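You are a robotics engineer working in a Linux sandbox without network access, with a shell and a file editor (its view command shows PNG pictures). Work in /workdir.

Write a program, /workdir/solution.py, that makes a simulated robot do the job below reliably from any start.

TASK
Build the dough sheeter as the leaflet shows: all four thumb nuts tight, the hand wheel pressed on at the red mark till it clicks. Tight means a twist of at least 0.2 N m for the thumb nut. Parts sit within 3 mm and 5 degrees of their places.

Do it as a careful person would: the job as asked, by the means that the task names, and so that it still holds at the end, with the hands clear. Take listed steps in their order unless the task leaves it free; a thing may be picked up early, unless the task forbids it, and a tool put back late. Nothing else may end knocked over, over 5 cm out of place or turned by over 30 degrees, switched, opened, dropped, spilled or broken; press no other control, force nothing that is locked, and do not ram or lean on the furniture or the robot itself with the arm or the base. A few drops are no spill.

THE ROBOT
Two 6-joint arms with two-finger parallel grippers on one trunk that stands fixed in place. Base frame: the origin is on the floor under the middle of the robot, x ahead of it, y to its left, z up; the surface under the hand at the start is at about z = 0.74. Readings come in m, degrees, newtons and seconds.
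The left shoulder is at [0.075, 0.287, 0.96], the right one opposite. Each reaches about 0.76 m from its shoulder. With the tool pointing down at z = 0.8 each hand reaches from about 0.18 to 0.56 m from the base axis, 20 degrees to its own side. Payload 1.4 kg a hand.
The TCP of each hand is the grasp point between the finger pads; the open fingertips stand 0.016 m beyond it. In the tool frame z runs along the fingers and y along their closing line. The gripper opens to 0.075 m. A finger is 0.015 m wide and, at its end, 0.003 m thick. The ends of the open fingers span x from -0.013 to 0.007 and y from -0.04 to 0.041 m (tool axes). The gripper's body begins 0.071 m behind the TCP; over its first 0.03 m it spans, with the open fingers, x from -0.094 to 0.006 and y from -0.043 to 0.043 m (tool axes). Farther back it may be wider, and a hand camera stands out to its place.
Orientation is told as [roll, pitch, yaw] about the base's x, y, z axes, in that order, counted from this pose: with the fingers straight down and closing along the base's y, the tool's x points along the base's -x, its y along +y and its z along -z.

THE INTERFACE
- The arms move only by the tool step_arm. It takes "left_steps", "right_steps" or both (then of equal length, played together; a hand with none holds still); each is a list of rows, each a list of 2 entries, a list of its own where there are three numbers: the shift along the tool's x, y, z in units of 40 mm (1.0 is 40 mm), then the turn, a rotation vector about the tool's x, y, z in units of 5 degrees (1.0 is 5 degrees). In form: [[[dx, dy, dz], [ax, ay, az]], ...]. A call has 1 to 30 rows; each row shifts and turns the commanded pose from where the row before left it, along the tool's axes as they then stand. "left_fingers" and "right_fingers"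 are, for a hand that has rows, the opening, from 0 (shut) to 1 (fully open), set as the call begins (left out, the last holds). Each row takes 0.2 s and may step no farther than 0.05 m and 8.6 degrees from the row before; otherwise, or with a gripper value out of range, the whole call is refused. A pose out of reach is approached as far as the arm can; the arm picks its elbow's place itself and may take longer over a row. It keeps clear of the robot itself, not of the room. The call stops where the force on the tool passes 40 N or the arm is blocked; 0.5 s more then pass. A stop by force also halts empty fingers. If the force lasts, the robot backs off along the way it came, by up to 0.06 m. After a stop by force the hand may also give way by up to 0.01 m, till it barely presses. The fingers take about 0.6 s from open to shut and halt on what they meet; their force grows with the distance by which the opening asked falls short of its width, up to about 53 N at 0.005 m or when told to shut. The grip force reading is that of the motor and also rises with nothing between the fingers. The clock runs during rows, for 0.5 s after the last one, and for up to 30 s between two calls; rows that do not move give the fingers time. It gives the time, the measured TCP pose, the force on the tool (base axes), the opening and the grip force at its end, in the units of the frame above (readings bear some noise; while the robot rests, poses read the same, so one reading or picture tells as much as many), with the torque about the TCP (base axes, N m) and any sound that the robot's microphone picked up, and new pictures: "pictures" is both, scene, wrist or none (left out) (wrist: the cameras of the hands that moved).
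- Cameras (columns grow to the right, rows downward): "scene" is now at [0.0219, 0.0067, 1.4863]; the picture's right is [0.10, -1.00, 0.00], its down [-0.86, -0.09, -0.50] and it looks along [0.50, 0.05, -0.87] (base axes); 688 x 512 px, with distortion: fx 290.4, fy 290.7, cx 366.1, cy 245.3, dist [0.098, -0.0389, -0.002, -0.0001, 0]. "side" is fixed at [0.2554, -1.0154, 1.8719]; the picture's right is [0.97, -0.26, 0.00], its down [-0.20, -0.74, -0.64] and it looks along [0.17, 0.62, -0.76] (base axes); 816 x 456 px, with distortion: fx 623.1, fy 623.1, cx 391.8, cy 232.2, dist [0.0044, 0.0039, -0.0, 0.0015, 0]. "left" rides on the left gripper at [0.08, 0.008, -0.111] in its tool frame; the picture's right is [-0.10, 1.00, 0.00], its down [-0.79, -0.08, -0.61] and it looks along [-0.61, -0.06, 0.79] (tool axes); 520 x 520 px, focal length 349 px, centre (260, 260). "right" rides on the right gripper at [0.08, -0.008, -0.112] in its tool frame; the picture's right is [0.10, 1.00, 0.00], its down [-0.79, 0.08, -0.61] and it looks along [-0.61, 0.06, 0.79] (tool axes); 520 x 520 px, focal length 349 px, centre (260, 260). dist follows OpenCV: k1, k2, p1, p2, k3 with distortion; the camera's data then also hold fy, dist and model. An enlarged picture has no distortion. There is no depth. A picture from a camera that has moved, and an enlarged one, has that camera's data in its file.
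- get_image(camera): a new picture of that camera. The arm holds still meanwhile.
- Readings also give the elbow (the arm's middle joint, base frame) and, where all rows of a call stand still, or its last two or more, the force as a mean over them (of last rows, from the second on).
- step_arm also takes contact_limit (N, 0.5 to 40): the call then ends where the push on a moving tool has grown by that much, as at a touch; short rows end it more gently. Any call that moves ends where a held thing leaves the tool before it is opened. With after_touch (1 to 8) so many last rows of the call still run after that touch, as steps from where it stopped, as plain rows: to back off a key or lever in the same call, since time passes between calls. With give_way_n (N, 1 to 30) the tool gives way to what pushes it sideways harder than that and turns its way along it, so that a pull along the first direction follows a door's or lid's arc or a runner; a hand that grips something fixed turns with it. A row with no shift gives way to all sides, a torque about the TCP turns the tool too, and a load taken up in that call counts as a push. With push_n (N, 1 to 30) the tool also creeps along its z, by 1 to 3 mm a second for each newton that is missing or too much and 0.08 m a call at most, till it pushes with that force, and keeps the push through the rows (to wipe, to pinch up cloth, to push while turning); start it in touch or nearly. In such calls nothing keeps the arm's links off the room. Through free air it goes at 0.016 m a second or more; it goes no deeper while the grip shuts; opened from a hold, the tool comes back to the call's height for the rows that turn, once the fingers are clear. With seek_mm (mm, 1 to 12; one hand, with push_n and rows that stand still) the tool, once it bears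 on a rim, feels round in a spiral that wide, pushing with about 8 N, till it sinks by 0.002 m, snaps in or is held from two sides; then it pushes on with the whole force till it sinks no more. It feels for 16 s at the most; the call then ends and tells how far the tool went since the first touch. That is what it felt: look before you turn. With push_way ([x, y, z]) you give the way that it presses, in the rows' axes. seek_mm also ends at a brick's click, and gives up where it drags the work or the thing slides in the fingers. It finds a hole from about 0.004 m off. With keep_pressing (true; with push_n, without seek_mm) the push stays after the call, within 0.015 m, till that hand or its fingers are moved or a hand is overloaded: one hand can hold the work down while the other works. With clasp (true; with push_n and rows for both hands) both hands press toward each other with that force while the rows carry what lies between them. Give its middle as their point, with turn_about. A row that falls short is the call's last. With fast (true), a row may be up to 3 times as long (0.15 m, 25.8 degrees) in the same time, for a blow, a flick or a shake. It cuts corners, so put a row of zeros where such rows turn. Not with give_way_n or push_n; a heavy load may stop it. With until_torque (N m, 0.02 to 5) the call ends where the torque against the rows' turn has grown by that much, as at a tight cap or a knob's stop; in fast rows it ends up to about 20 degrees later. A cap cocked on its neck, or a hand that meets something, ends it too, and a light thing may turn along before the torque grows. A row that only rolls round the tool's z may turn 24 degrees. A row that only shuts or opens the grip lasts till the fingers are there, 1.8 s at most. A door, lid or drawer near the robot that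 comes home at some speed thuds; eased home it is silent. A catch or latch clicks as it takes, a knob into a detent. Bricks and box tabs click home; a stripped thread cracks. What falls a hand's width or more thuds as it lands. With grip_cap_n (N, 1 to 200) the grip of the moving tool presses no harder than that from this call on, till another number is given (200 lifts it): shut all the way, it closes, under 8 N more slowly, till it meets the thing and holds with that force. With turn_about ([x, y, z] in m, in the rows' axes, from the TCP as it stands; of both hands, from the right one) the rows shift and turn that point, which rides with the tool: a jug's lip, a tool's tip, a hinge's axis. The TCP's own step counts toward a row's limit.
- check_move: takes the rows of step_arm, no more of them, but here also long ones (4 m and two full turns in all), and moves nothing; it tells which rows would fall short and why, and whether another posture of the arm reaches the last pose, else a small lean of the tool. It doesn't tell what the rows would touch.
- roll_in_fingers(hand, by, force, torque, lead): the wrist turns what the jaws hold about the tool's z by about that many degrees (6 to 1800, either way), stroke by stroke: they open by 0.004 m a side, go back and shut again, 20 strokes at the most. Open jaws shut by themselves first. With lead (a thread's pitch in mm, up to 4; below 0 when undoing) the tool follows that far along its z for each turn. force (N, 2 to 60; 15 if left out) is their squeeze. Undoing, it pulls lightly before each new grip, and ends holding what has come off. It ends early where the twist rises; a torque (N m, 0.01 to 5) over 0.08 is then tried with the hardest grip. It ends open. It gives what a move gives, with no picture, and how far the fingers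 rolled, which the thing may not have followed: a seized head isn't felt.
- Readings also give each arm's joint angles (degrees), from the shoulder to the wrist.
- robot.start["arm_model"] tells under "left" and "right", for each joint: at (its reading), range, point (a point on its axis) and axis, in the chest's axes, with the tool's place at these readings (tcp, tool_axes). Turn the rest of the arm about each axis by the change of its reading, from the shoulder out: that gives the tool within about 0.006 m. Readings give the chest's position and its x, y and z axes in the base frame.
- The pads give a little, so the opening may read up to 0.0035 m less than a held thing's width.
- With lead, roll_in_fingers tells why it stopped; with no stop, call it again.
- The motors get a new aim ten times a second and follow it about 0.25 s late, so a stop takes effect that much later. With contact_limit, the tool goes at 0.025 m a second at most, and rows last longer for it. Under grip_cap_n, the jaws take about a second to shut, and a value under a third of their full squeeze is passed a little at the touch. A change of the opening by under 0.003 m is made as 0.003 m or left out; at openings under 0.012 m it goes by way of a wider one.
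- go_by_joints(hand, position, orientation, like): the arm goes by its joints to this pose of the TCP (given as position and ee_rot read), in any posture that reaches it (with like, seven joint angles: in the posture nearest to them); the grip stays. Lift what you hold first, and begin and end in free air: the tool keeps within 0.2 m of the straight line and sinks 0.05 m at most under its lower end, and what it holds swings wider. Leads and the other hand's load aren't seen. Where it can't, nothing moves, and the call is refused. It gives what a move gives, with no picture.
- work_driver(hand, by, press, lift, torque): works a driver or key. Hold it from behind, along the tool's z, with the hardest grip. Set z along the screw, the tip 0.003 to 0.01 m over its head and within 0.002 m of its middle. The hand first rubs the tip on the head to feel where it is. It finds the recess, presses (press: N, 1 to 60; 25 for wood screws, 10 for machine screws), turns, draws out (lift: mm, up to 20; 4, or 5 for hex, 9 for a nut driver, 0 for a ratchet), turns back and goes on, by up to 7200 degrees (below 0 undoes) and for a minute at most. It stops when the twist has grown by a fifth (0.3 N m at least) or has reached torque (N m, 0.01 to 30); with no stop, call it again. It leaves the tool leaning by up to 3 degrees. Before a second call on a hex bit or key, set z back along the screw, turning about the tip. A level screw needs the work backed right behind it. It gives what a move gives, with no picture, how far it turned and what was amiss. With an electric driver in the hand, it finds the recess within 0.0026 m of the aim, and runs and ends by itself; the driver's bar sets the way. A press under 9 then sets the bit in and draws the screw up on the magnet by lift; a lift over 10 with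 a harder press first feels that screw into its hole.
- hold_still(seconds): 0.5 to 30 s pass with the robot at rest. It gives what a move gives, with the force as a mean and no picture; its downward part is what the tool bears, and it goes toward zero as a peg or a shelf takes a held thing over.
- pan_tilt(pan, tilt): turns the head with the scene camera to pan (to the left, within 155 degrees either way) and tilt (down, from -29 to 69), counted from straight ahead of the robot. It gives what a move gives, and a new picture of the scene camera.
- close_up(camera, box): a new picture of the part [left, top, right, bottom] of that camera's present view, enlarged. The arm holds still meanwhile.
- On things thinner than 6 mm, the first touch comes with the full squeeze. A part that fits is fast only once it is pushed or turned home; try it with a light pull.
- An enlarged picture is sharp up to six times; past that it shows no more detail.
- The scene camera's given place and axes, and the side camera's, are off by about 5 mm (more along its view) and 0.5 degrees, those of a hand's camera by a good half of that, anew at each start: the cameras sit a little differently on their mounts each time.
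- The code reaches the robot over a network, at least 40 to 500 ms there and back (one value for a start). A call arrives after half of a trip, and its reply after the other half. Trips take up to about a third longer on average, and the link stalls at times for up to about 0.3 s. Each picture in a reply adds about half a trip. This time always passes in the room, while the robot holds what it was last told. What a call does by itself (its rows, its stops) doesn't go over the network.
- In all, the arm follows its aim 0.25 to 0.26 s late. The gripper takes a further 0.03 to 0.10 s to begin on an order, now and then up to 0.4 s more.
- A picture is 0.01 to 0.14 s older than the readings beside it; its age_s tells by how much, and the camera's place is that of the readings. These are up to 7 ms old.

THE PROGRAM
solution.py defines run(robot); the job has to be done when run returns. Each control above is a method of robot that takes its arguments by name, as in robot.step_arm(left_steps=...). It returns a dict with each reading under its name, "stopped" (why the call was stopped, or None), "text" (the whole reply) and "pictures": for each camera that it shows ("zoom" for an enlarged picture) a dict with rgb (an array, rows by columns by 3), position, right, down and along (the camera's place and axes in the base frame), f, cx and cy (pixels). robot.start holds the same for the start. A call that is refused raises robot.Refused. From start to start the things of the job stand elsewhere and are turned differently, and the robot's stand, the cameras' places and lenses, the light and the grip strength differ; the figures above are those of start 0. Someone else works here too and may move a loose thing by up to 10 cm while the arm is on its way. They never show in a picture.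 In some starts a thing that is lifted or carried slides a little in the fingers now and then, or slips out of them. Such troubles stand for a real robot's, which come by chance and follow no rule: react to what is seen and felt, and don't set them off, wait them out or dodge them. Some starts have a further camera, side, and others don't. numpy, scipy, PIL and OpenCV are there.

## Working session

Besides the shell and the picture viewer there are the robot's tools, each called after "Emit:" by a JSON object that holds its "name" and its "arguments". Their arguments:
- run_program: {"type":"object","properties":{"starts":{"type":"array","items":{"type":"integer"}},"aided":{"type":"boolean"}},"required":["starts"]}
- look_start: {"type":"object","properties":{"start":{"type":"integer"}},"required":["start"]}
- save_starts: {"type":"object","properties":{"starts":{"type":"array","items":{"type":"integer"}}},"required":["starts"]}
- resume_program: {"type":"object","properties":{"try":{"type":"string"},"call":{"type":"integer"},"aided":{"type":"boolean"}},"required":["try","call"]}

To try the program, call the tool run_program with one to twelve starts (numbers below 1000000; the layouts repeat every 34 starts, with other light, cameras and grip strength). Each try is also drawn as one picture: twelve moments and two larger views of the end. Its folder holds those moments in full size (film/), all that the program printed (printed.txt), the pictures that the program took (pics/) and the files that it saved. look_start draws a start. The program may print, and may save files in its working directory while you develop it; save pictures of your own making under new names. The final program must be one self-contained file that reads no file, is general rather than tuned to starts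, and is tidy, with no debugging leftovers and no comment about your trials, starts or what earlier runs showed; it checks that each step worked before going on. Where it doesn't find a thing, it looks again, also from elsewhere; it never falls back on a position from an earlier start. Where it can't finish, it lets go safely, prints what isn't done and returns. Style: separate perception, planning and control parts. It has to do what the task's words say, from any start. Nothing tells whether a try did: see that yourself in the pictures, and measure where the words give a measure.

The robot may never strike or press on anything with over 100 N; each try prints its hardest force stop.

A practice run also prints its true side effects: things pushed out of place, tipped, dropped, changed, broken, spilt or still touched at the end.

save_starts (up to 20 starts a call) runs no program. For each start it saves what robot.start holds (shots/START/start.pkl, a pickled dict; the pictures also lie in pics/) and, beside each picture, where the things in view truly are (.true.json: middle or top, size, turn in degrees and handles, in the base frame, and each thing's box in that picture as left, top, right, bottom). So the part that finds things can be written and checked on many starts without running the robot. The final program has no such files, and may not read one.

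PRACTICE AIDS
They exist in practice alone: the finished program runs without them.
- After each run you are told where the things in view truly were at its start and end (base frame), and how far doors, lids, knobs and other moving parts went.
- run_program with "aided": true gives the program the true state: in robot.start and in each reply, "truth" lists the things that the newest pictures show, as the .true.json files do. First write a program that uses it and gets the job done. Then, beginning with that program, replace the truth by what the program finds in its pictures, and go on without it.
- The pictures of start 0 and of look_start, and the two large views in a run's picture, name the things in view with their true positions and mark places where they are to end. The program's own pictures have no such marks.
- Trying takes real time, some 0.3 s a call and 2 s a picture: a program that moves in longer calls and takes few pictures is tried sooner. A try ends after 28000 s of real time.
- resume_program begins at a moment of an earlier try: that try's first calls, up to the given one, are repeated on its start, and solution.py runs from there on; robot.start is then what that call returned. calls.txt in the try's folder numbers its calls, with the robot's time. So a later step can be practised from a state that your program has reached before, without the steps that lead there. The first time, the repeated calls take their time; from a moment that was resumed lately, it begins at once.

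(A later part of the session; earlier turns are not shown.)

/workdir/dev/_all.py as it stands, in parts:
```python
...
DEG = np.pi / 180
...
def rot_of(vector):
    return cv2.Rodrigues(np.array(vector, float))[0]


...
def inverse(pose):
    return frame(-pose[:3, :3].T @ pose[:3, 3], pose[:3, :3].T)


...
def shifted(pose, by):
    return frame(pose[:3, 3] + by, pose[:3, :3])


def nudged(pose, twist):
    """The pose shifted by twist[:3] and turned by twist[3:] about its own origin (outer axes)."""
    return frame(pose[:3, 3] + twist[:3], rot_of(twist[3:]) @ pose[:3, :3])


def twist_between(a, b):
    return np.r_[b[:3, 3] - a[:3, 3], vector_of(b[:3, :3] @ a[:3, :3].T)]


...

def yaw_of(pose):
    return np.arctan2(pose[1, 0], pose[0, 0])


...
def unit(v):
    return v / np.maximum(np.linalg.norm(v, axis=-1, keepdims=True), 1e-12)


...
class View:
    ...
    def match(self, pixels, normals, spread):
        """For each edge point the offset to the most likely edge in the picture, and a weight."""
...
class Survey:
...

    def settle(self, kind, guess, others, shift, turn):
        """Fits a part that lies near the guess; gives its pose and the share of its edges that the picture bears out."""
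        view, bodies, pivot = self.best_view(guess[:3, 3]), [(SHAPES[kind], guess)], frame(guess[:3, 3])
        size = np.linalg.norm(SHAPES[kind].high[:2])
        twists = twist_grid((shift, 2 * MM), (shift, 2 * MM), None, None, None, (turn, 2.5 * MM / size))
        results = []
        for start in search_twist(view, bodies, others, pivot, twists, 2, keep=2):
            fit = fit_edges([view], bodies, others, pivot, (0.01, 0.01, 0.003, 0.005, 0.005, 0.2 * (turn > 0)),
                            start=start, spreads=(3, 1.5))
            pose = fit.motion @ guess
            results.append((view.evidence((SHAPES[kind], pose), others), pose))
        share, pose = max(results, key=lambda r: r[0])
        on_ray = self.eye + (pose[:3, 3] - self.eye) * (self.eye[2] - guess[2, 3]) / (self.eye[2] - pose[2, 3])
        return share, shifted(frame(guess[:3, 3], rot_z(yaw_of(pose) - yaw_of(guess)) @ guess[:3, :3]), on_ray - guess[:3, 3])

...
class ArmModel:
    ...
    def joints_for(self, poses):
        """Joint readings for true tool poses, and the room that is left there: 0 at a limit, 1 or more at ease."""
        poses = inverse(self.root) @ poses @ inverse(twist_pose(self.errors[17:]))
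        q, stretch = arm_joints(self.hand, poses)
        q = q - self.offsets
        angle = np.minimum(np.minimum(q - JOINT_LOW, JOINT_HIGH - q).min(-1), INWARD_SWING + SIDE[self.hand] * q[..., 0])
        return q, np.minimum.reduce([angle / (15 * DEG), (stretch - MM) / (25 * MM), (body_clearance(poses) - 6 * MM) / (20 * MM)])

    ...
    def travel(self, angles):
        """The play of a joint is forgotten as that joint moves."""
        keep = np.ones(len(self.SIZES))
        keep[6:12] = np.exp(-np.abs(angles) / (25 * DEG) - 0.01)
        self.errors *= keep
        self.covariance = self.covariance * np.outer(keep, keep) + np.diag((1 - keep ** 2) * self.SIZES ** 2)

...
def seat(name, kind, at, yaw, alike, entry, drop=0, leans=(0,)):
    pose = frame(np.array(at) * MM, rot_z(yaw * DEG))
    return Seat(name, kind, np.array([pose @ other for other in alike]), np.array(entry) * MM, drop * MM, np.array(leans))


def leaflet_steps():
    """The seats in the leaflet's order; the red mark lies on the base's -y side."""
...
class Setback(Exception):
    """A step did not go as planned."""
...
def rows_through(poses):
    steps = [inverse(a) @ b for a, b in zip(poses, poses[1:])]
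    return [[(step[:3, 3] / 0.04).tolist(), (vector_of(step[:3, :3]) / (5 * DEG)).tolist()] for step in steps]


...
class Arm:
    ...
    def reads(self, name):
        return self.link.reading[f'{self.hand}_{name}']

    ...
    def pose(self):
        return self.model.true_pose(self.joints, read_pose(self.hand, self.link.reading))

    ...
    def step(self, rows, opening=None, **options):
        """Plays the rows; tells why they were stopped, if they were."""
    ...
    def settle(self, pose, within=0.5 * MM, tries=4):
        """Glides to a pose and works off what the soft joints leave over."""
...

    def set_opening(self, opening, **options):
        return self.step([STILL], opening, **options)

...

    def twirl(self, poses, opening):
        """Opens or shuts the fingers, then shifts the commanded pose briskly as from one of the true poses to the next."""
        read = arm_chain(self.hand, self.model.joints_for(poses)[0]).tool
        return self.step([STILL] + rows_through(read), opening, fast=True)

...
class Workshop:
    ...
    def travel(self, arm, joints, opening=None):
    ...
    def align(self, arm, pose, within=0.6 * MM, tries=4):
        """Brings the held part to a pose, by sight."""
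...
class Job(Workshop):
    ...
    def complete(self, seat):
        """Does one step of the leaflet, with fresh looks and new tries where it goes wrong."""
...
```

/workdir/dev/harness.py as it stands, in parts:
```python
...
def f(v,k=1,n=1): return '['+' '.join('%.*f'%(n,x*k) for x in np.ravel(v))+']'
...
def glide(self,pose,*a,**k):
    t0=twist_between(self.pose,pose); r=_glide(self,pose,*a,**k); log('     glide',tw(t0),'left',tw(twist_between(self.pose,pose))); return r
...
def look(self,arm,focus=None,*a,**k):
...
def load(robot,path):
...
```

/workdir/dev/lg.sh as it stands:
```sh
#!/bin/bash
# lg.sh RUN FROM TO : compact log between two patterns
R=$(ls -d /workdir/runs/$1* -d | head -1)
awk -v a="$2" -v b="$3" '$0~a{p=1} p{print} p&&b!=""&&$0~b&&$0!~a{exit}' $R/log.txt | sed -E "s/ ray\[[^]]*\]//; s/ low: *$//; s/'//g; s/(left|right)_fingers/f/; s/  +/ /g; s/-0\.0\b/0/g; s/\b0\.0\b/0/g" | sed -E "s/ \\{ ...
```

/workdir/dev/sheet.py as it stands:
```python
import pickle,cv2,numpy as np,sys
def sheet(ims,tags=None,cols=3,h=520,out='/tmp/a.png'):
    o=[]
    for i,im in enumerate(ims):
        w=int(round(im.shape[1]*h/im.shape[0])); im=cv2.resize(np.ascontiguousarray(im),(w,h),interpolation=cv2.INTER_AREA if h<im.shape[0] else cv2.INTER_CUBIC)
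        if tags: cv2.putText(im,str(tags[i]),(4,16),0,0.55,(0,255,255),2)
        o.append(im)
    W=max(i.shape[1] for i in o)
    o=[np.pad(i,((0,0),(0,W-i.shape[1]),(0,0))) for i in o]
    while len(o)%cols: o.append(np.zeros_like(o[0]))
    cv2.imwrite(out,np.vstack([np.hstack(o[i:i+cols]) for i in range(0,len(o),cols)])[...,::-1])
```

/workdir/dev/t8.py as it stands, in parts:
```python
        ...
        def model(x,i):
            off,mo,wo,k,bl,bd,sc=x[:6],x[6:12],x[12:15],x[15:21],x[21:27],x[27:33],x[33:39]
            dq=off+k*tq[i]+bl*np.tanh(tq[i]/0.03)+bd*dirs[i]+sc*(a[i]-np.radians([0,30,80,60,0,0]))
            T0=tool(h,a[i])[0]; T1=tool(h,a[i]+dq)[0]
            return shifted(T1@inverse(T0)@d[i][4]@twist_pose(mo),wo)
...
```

```bash
cd /workdir; grep -E "^(TAKE|LOWER|PUT|DRAG)|MOVED" runs/027_start18/log.txt | tail -46 | head -24 | cut -c1-130; dev/lg.sh 027_start18 "CHECKPOINT 3" "" | head -34
```

```text
   MOVED bearing block [549 -31 796] -> [549 -31 770] yaw -89.0 -89.0 tilt 0
TAKE left plain[553 341 766] cost2.3 drop0 final1 grasp[-3 0 9][0.50 0.00 -0.87]
LOWER_ONTO left plain roller cost2.3 drop0 final1 grasp[-3 0 9][0.50 0.00 -0.87]
DRAG board[715 -64 740] pull right cost-0.3 3N way[-16 -11 0] z[0.54 0.19 -0.82]
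   MOVED dough board [714 -60 749] -> [711 -64 749] yaw 84.0 83.0 tilt 0
   MOVED dough board [711 -64 749] -> [708 -67 749] yaw 83.0 81.0 tilt 0
DRAG board[707 -75 740] pull right cost-0.4 3N way[-17 -11 0] z[0.54 0.19 -0.82]
   MOVED dough board [708 -67 749] -> [700 -75 749] yaw 81.0 78.0 tilt 0
DRAG board[700 -84 740] pull right cost-0.4 3N way[-17 -11 0] z[0.54 0.18 -0.82]
   MOVED dough board [700 -75 749] -> [698 -79 749] yaw 78.0 77.0 tilt 0
   MOVED dough board [698 -79 749] -> [692 -85 749] yaw 77.0 75.0 tilt 0
DRAG board[692 -92 740] pull right cost-0.4 3N way[-50 -33 0] z[0.54 0.18 -0.82]
   MOVED dough board [692 -85 749] -> [659 -112 749] yaw 75.0 75.0 tilt 0
   MOVED dough board [659 -112 749] -> [650 -117 749] yaw 75.0 73.0 tilt 0
DRAG board[654 -132 740] pull right cost-0.8 3N way[-19 -5 0] z[0.55 0.16 -0.82]
   MOVED dough board [650 -117 749] -> [647 -117 749] yaw 73.0 70.0 tilt 0
   MOVED dough board [647 -117 749] -> [640 -117 749] yaw 70.0 63.0 tilt 0
DRAG board[639 -133 740] pull right cost-0.8 3N way[-29 -8 0] z[0.67 0.19 -0.72]
   MOVED dough board [640 -117 749] -> [630 -121 749] yaw 63.0 56.0 tilt 0
   MOVED dough board [630 -121 749] -> [627 -124 749] yaw 56.0 52.0 tilt 0
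DRAG board[628 -142 740] pull right cost-1.0 3N way[-19 -5 0] z[0.55 0.15 -0.82]
DRAG board[626 -133 740] pull right cost-0.9 3N way[-17 -10 0] z[0.55 0.16 -0.82]
   MOVED dough board [627 -124 749] -> [624 -130 749] yaw 52.0 50.0 tilt 0
   MOVED dough board [624 -130 749] -> [620 -136 749] yaw 50.0 46.0 tilt 0
CHECKPOINT 3 call 123
COMPLETE far dough board
DRAG board[715 -64 740] pull right cost-0.3 3N way[-16 -11 0] z[0.54 0.19 -0.82]
 #124 214s(12) l n30 [87.4 512.2 999.7] [-1.0 -1.6 80.6] F [0 0 1] T [-0.01 -0.01 -0.03] w47.4 g0 
 #125 215s(2) l n2 [71.7 502.3 1000.5] [-0.2 -1.0 86.7] F [0 1 -0] T [-0.03 0.03 -0.02] w47.4 g0 
 #126 221s(5) r n29 [697.0 -124.3 852.6] [40.0 2.2 -74.5] F [-5 -0 1] T [-0.02 -0.01 -0.02] w0.0 g41 f=0 
 look37 r ok1 tool[-2.3 -1.6 -2.5][-0.2 0.3 0.1] focus0.78[1.2 1.0 0][0 0 0.3] EST-TRUE[2.1 -3.2 0]
 #128 224s(2) r n7 [701.3 -120.0 801.1] [39.9 2.3 -74.3] F [-2 -1 -1] T [0.01 0.04 0.00] w0.0 g41 
 glide [4.5 3.5 -52.6][0.1 -0.1 0.2] left [0.2 -0.5 -1.3][0 -0.1 0]
 look38 r ok1 tool[-0.4 -0.9 -0.1][0 0.2 -0.1] focus0.85[-0.7 1.6 -0.1][0 0 -0.1] EST-TRUE[1.4 -1.6 -0.1]
 #130 226s(2) r n5 [701.7 -117.8 784.5] [39.9 2.3 -74.2] F [-1 0 -0] T [0.01 0.03 0.00] w0.0 g41 
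 glide [-0.2 2.1 -17.3][0 -0.3 0] left [-0.6 0 -0.8][0 -0.3 -0.1]
 #131 227s(2) r n1 [701.6 -117.8 783.2] [40.6 2.3 -74.1] F [2 -1 1] T [-0.09 0.01 -0.04] w0.0 g41 
 glide [-0.6 0 -0.8][0 -0.3 -0.1] left [-0.7 -0.1 0.6][-0.2 0.4 -0.2]
 #132 228s(1) r n1 [701.0 -118.0 783.9] [40.1 2.0 -74.5] F [-4 -1 1] T [-0.04 -0.02 0.01] w0.0 g41 
 glide [-0.7 -0.1 0.6][-0.2 0.4 -0.2] left [0 0.2 -0.2][0.2 0.1 0.2]
 #133 230s(3) r n8 [705.1 -116.9 781.3] [41.2 2.1 -74.3] F [2 -1 5] T [-0.06 0.07 0.00] w0.0 g41 push_n=3 
 MOVED dough board [714 -60 749] -> [711 -64 749] yaw 84.0 83.0 tilt 0
 #134 232s(2) r n6 [694.4 -125.8 781.0] [44.1 2.7 -74.2] F [2 1 5] T [-0.06 -0.02 -0.01] w0.0 g40 push_n=3 
 MOVED dough board [711 -64 749] -> [708 -67 749] yaw 83.0 81.0 tilt 0
 #135 234s(2) r n7 [685.4 -128.4 814.3] [39.8 2.6 -74.4] F [3 0 -1] T [-0.03 -0.01 0.04] w0.0 g41 
 glide [0 0 50.0][0 0 0] left [9.6 2.4 15.4][1.2 -4.1 0]
 #136 236s(1) r n5 [692.2 -127.8 828.7] [43.4 2.0 -74.2] F [0 0 -1] T [0.05 -0.02 -0.03] w0.0 g41 
 glide [9.6 2.4 15.4][1.2 -4.1 0] left [2.0 1.7 2.0][0.8 -0.4 -0.1]
 look39 r ok1 tool[-2.8 -2.8 -0.6][-0.1 0.8 -0.1] focus0.86[-0.2 0.3 0][0 0 2.7] EST-TRUE[-0.8 -7.6 -0.1]
DRAG board[707 -75 740] pull right cost-0.4 3N way[-17 -11 0] z[0.54 0.19 -0.82]
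 #138 254s(11) r n30 [672.8 -128.8 851.0] [-41.5 -1.4 107.9] F [3 0 -0] T [0.01 0.02 0.02] w0.0 g41 f=0 
 #139 255s(2) r n2 [674.2 -125.3 854.5] [-41.3 2.9 112.6] F [1 1 -0] T [-0.02 0.06 -0.01] w0.0 g41 f=0 
 look40 r ok1 tool[-1.2 -0.8 -0.3][0.1 0.5 0] focus0.85[-2.2 3.0 0][0 0 -0.2] EST-TRUE[-3.0 -4.6 -0.1]
 #141 257s(2) r n7 [671.2 -121.4 802.7] [-41.3 3.2 112.8] F [0 -1 1] T [0.00 0.03 -0.03] w0.0 g41 
 glide [-2.8 2.9 -54.3][-0.6 0 0.1] left [-1.1 -0.9 -3.2][-0.4 0.4 -0.1]
 look41 r ok1 tool[0.8 -0.1 0.8][0 -0.2 -0.1] focus0.89[2.7 0.4 0.1][0 0 -0.2] EST-TRUE[-0.3 -4.2 0]
 #143 259s(1) r n5 [672.1 -122.1 782.1] [-40.5 3.4 112.8] F [-1 -1 0] T [-0.03 0.02 -0.02] w0.0 g41 
 glide [0.7 -0.3 -19.9][-0.4 0.7 -0.2] left [-0.1 0.6 0.5][0.1 0 -0.1]
```

```bash
cd /workdir; cat > dev/t12.py <<'E'
from core import *
import re
def texts(run):
    out={}
    for blk in re.split(r'^#',open(f'/workdir/runs/{run}/texts.txt').read(),flags=re.M)[1:]:
        n=int(blk.split()[0]); out[n]=blk
    return out
if __name__=='__main__':
  rows=[]
  for s in (5,7,10,14,17,18):
    T=texts(f'027_start{s}'); L=open(f'/workdir/runs/027_start{s}/log.txt').read().split('\n'); last=None
    for l in L:
        m=re.match(r'  #(\d+) \S+ ([lr]) n(\d+)',l)
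        if m: last=(int(m[1]),m[2],int(m[3]),'contact' in l or 'push' in l); continue
        m=re.match(r'\s+glide \[([^]]*)\]\[([^]]*)\] left \[([^]]*)\]',l)
        if m and last and not last[3]:
            h={'l':'left','r':'right'}[last[1]]; a=eval(re.search(h+r'_joint angles: (\[.*\])',T[last[0]])[1])
            c,r=(np.linalg.norm(np.array(m[k].split(),float)) for k in (1,3))
            if c<8: rows.append((a[3],c,r,s))
  R=np.array(rows)
  for lo,hi in ((0,22),(22,26),(26,30),(30,34),(34,38),(38,44),(44,52),(52,65),(65,90),(90,180)):
    k=(R[:,0]>=lo)&(R[:,0]<hi)
    if k.any(): print(lo,hi,'stretch %.0f'%(516*(1-np.cos((lo-13.8)/2*DEG))),k.sum(),'cmd %.1f'%np.median(R[k,1]),'left',np.percentile(R[k,2],(50,90,100)).round(1))
  T=texts('027_start5')
  for n in (147,150,151,152,153,400,401): print(n,re.search(r'left_joint angles: (\[.*\])',T[n])[1],T[n].strip().split('\n')[-1][:200])
E
cd dev; python t12.py; grep -h -o "joints allow.*" ../runs/027_start5/texts.txt | head -3
```

```text
0 22 stretch 4 3 cmd 2.1 left [ 7.9 19.  21.8]
26 30 stretch 3 9 cmd 1.7 left [ 1.9  5.2 10.9]
30 34 stretch 5 41 cmd 2.4 left [ 1.8  4.7 11.1]
34 38 stretch 8 58 cmd 1.9 left [1.5 4.4 8.4]
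38 44 stretch 11 57 cmd 1.6 left [1.3 3.4 6.7]
44 52 stretch 18 200 cmd 1.5 left [1.3 2.6 5.5]
52 65 stretch 28 367 cmd 1.5 left [1.2 2.7 9.1]
65 90 stretch 51 253 cmd 1.3 left [1.  2.1 4.1]
90 180 stretch 110 136 cmd 1.1 left [0.8 1.3 2.8]
147 [8.6, 64.3, 0.0, 39.4, 73.0, 65.4, -83.7] head pan, tilt: [8.0, 56.0]
150 [8.5, 70.2, 0.0, 31.1, 77.8, 64.9, -83.2] head pan, tilt: [8.0, 56.0]
151 [8.5, 70.7, 0.0, 28.1, 77.6, 65.2, -83.2] head pan, tilt: [8.0, 56.0]
152 [8.5, 70.7, 0.0, 29.9, 77.2, 65.1, -83.2] head pan, tilt: [8.0, 56.0]
153 [8.4, 71.2, 0.0, 29.2, 78.8, 65.1, -83.3] head pan, tilt: [8.0, 56.0]
400 [5.6, 78.1, 0.0, 17.4, 86.2, 79.9, 93.2] head pan, tilt: [8.0, 56.0]
401 [5.6, 77.2, 0.0, 16.3, 83.3, 79.8, 93.3] stopped in row 1 (left hand): the arm was blocked; the commanded pose is now the measured one
joints allow a turn about the tool's z of: [130.0, -120.0]
joints allow a turn about the tool's z of: [120.0, -120.0]
joints allow a turn about the tool's z of: [110.0, -130.0]
```

```bash
cd /workdir; cat > dev/t13.py <<'E'
from t12 import *
rows=[]
for s in (5,7,10,14,17,18):
    T=texts(f'027_start{s}'); L=open(f'/workdir/runs/027_start{s}/log.txt').read().split('\n'); last=None; prev=None
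    for l in L:
        m=re.match(r'  #(\d+) \S+ ([lr]) n(\d+)',l)
        if m: last=(int(m[1]),m[2],int(m[3]),'contact' in l or 'push' in l); continue
        m=re.match(r'\s+glide \[([^]]*)\]\[([^]]*)\] left \[([^]]*)\]',l)
        if m and last:
            h={'l':'left','r':'right'}[last[1]]; a=eval(re.search(h+r'_joint angles: (\[.*\])',T[last[0]])[1])
            c,r=(np.array(m[k].split(),float) for k in (1,3))
            if not last[3] and prev is not None and not prev[2]: rows.append(np.r_[a[3],last[2],c,r,prev[0],prev[1]])
            prev=(c,r,last[3])
R=np.array(rows); c=R[:,2:5]; r=R[:,5:8]; n=np.linalg.norm(c,axis=1)
for lo,hi in ((0,1),(1,2),(2,4),(4,8),(8,20),(20,60)):
    k=(n>=lo)&(n<hi)&(R[:,0]>44)
    mv=c[k]-r[k]; g=(mv*c[k]).sum(0)/(c[k]**2).sum(0)
    print(lo,hi,k.sum(),'gain',g.round(2),'rms left',np.sqrt((r[k]**2).mean(0)).round(2),'noise',np.sqrt(((mv-g*c[k])**2).mean(0)).round(2),'mean',r[k].mean(0).round(2))
E
cd dev; python t13.py; sed -n '/^#436 /,/^#437 /p' ../runs/027_start14/texts.txt | cut -c1-150 | head -30
```

```text
0 1 271 gain [1.33 1.11 1.16] rms left [0.58 0.47 0.93] noise [0.56 0.46 0.93] mean [-0.06  0.03  0.07]
1 2 415 gain [1.25 1.05 1.21] rms left [0.6  0.49 1.  ] noise [0.58 0.49 0.98] mean [-0.06 -0.02  0.13]
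2 4 145 gain [1.25 1.19 0.96] rms left [1.13 0.56 1.36] noise [1.1  0.54 1.35] mean [ 0.01 -0.01  0.4 ]
4 8 81 gain [1.02 0.94 0.96] rms left [0.83 0.65 1.58] noise [0.83 0.65 1.56] mean [-0.06  0.1   0.95]
8 20 155 gain [0.93 0.93 1.  ] rms left [0.58 0.55 0.81] noise [0.55 0.53 0.81] mean [-0.08  0.06  0.01]
20 60 278 gain [0.94 1.   0.95] rms left [2.98 1.27 5.59] noise [2.98 1.27 5.03] mean [0.78 0.19 1.57]
#436 time_s: 706.7
left_position: [0.5184, 0.3155, 0.8935]
left_ee_rot: [0.7, 0.2, -88.9]
left_wrist_force: [-1.5, -0.2, -0.5]
left_torque: [0.02, -0.03, 0.01]
left_gripper_width: 0.0252
left_grasp_force: 53.0
left_joint angles: [3.7, 44.6, 0.0, 62.4, 72.3, 90.3, -85.3]
left_elbow: [0.2651, 0.2871, 1.148]
right_position: [0.0696, -0.499, 1.0051]
right_ee_rot: [-0.3, -1.4, -87.4]
right_wrist_force: [0.4, 0.3, 0.5]
right_torque: [-0.02, 0.0, -0.01]
right_gripper_width: 0.032
right_grasp_force: 0.1
right_joint angles: [-87.0, -7.3, 0.0, 105.5, 80.4, 90.3, 0.3]
right_elbow: [0.0591, -0.286, 1.222]
left joints allow a turn about the tool's z of: [30.0, -210.0]
chest position: [-0.0001, -0.0, 0.9599]
chest axes: [[1.0, 0.0, 0.0], [0.0, 1.0, 0.0], [0.0, 0.0, 1.0]]
head pan, tilt: [8.0, 56.1]
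#437 time_s: 707.7
```

```bash
cd /workdir; cat > dev/ed.py <<'E'
def sub(path,a,b):
    path='/workdir/src/'+[f for f in __import__('os').listdir('/workdir/src') if f.startswith(path)][0] if '/' not in path else path
    s=open(path).read(); assert s.count(a)==1,(path,s.count(a),a); open(path,'w').write(s.replace(a,b))
def between(path,a,b,new):
    path='/workdir/src/'+[f for f in __import__('os').listdir('/workdir/src') if f.startswith(path)][0] if '/' not in path else path
    s=open(path).read(); assert s.count(a)==1,(path,s.count(a),a); i=s.index(a); j=s.index(b,i+1) if b else len(s); open(path,'w').write(s[:i]+new+s[j:])
E
cd dev; python - <<'E'
from ed import *
sub('h_','''    def twirl(self, poses, opening):''','''    def wiggle(self, way, radius, twist=0.0):
        """Stirs the commanded pose across way in a widening spiral, turning it to and fro by twist, and brings it back."""
        sizes, phases = np.interp(np.arange(31), (0, 2, 26, 29), (0, 0.3, 1, 0)), np.arange(31) * 50 * DEG
        across = unit(np.cross(way, (0.6, 0, 0.8)))
        return self.step(rows_through([nudged(self.pose, size * np.r_[radius * rot_of(phase * way) @ across, twist * np.sin(0.62 * phase) * way])
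                                       for size, phase in zip(sizes, phases)]))

    def twirl(self, poses, opening):''')
between('h_','    def settle(self','    def set_opening','''    def settle(self, pose, within=0.8 * MM, tries=3):
        """Glides to a pose and works off what the soft joints leave over."""
        for _ in range(tries):
            if is_near(self.pose, pose, within):
                return
            if self.glide(pose):
                raise Setback('the hand met something')

''')
sub('a_','''def yaw_of(pose):''','''def is_near(a, b, within):
    """Tells if two poses agree within a distance; a difference in height counts half."""
    twist = twist_between(a, b)
    return np.linalg.norm(twist[:3] * (1, 1, 0.5)) < within and np.linalg.norm(twist[3:]) < within / 0.08


def yaw_of(pose):''')
E
cat > /workdir/solution.py <<'E'
import sys
sys.path.insert(0,'/workdir/dev')
from harness import *
def trial(self,arm,seat,leg):
    goal=leg.goal; at=lambda h,o=0: shifted(goal,h*UP+o)
    H=lambda: f(twist_between(goal,arm.pose@arm.grip)[:3],1e3)
    self.travel(arm, arm.model.joints_for(shifted(goal, seat.entry) @ inverse(arm.grip))[0])
    for mode,o in [(4,(1,0,0)),(4,(0,-1.5,0)),(4,(0,1.5,0)),(4,(-2.5,0,0)),(4,(0,2.5,0)),(4,(0,-3.5,0)),(2.5,(0,1.5,0)),(2.5,(-2,0,0)),('seek',(0,2,0)),('seek',(-2.5,0,0))]:
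        o=np.array(o)*MM
        self.align(arm,at(0.012,o),0.9*MM,2)
        arm.glide(at(0.001,o)@inverse(arm.grip),0.15,contact_limit=15); self.look(arm); s='%s %s down %s F%s'%(mode,f(o,1e3),H(),f(arm.reads('wrist_force'),1,0))
        if mode=='seek': arm.step([STILL]*3,push_n=6,seek_mm=4,push_way=(arm.pose[:3,:3].T@-UP).tolist()); s+=' '+self.link.reading['text'].split('\n')[-1][:150]
        else: arm.wiggle(-UP,mode*MM)
        self.look(arm); print(s,'-> %s F%s'%(H(),f(arm.reads('wrist_force'),1,0)))
        for _ in range(2): arm.glide(at(0.015)@inverse(arm.grip))
    raise SystemExit
def run(robot):
    Job.lower_onto=trial
    w=load(robot,'/workdir/runs/027_start14/ck_13.pkl')
    try: w.complete(leaflet_steps()[13])
    except SystemExit: pass
E
grep "CHECKPOINT 1[3-7]" /workdir/runs/027_start1[04]/log.txt
```

```text
/workdir/runs/027_start10/log.txt:CHECKPOINT 13 call 688
/workdir/runs/027_start10/log.txt:CHECKPOINT 14 call 789
/workdir/runs/027_start10/log.txt:CHECKPOINT 15 call 818
/workdir/runs/027_start10/log.txt:CHECKPOINT 16 call 878
/workdir/runs/027_start10/log.txt:CHECKPOINT 17 call 1006
/workdir/runs/027_start14/log.txt:CHECKPOINT 13 call 421
/workdir/runs/027_start14/log.txt:CHECKPOINT 14 call 495
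/workdir/runs/027_start14/log.txt:CHECKPOINT 15 call 559
/workdir/runs/027_start14/log.txt:CHECKPOINT 16 call 592
/workdir/runs/027_start14/log.txt:CHECKPOINT 17 call 611
```

```bash
cd /workdir; ls; wc -l src/*.py; cat solution.py
```

```text
dev
pics
runs
shots
solution.py
src
start0
   251 src/a_geom.py
    97 src/b_parts.py
   137 src/c_robot.py
   219 src/d_vision.py
   184 src/e_survey.py
   301 src/f_track.py
   402 src/g_plan.py
   129 src/h_control.py
   211 src/i_job.py
   206 src/j_steps.py
  2137 total
import sys
sys.path.insert(0,'/workdir/dev')
from harness import *
def trial(self,arm,seat,leg):
    goal=leg.goal; at=lambda h,o=0: shifted(goal,h*UP+o)
    H=lambda: f(twist_between(goal,arm.pose@arm.grip)[:3],1e3)
    self.travel(arm, arm.model.joints_for(shifted(goal, seat.entry) @ inverse(arm.grip))[0])
    for mode,o in [(4,(1,0,0)),(4,(0,-1.5,0)),(4,(0,1.5,0)),(4,(-2.5,0,0)),(4,(0,2.5,0)),(4,(0,-3.5,0)),(2.5,(0,1.5,0)),(2.5,(-2,0,0)),('seek',(0,2,0)),('seek',(-2.5,0,0))]:
        o=np.array(o)*MM
        self.align(arm,at(0.012,o),0.9*MM,2)
        arm.glide(at(0.001,o)@inverse(arm.grip),0.15,contact_limit=15); self.look(arm); s='%s %s down %s F%s'%(mode,f(o,1e3),H(),f(arm.reads('wrist_force'),1,0))
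        if mode=='seek': arm.step([STILL]*3,push_n=6,seek_mm=4,push_way=(arm.pose[:3,:3].T@-UP).tolist()); s+=' '+self.link.reading['text'].split('\n')[-1][:150]
        else: arm.wiggle(-UP,mode*MM)
        self.look(arm); print(s,'-> %s F%s'%(H(),f(arm.reads('wrist_force'),1,0)))
        for _ in range(2): arm.glide(at(0.015)@inverse(arm.grip))
    raise SystemExit
def run(robot):
    Job.lower_onto=trial
    w=load(robot,'/workdir/runs/027_start14/ck_13.pkl')
    try: w.complete(leaflet_steps()[13])
    except SystemExit: pass
```

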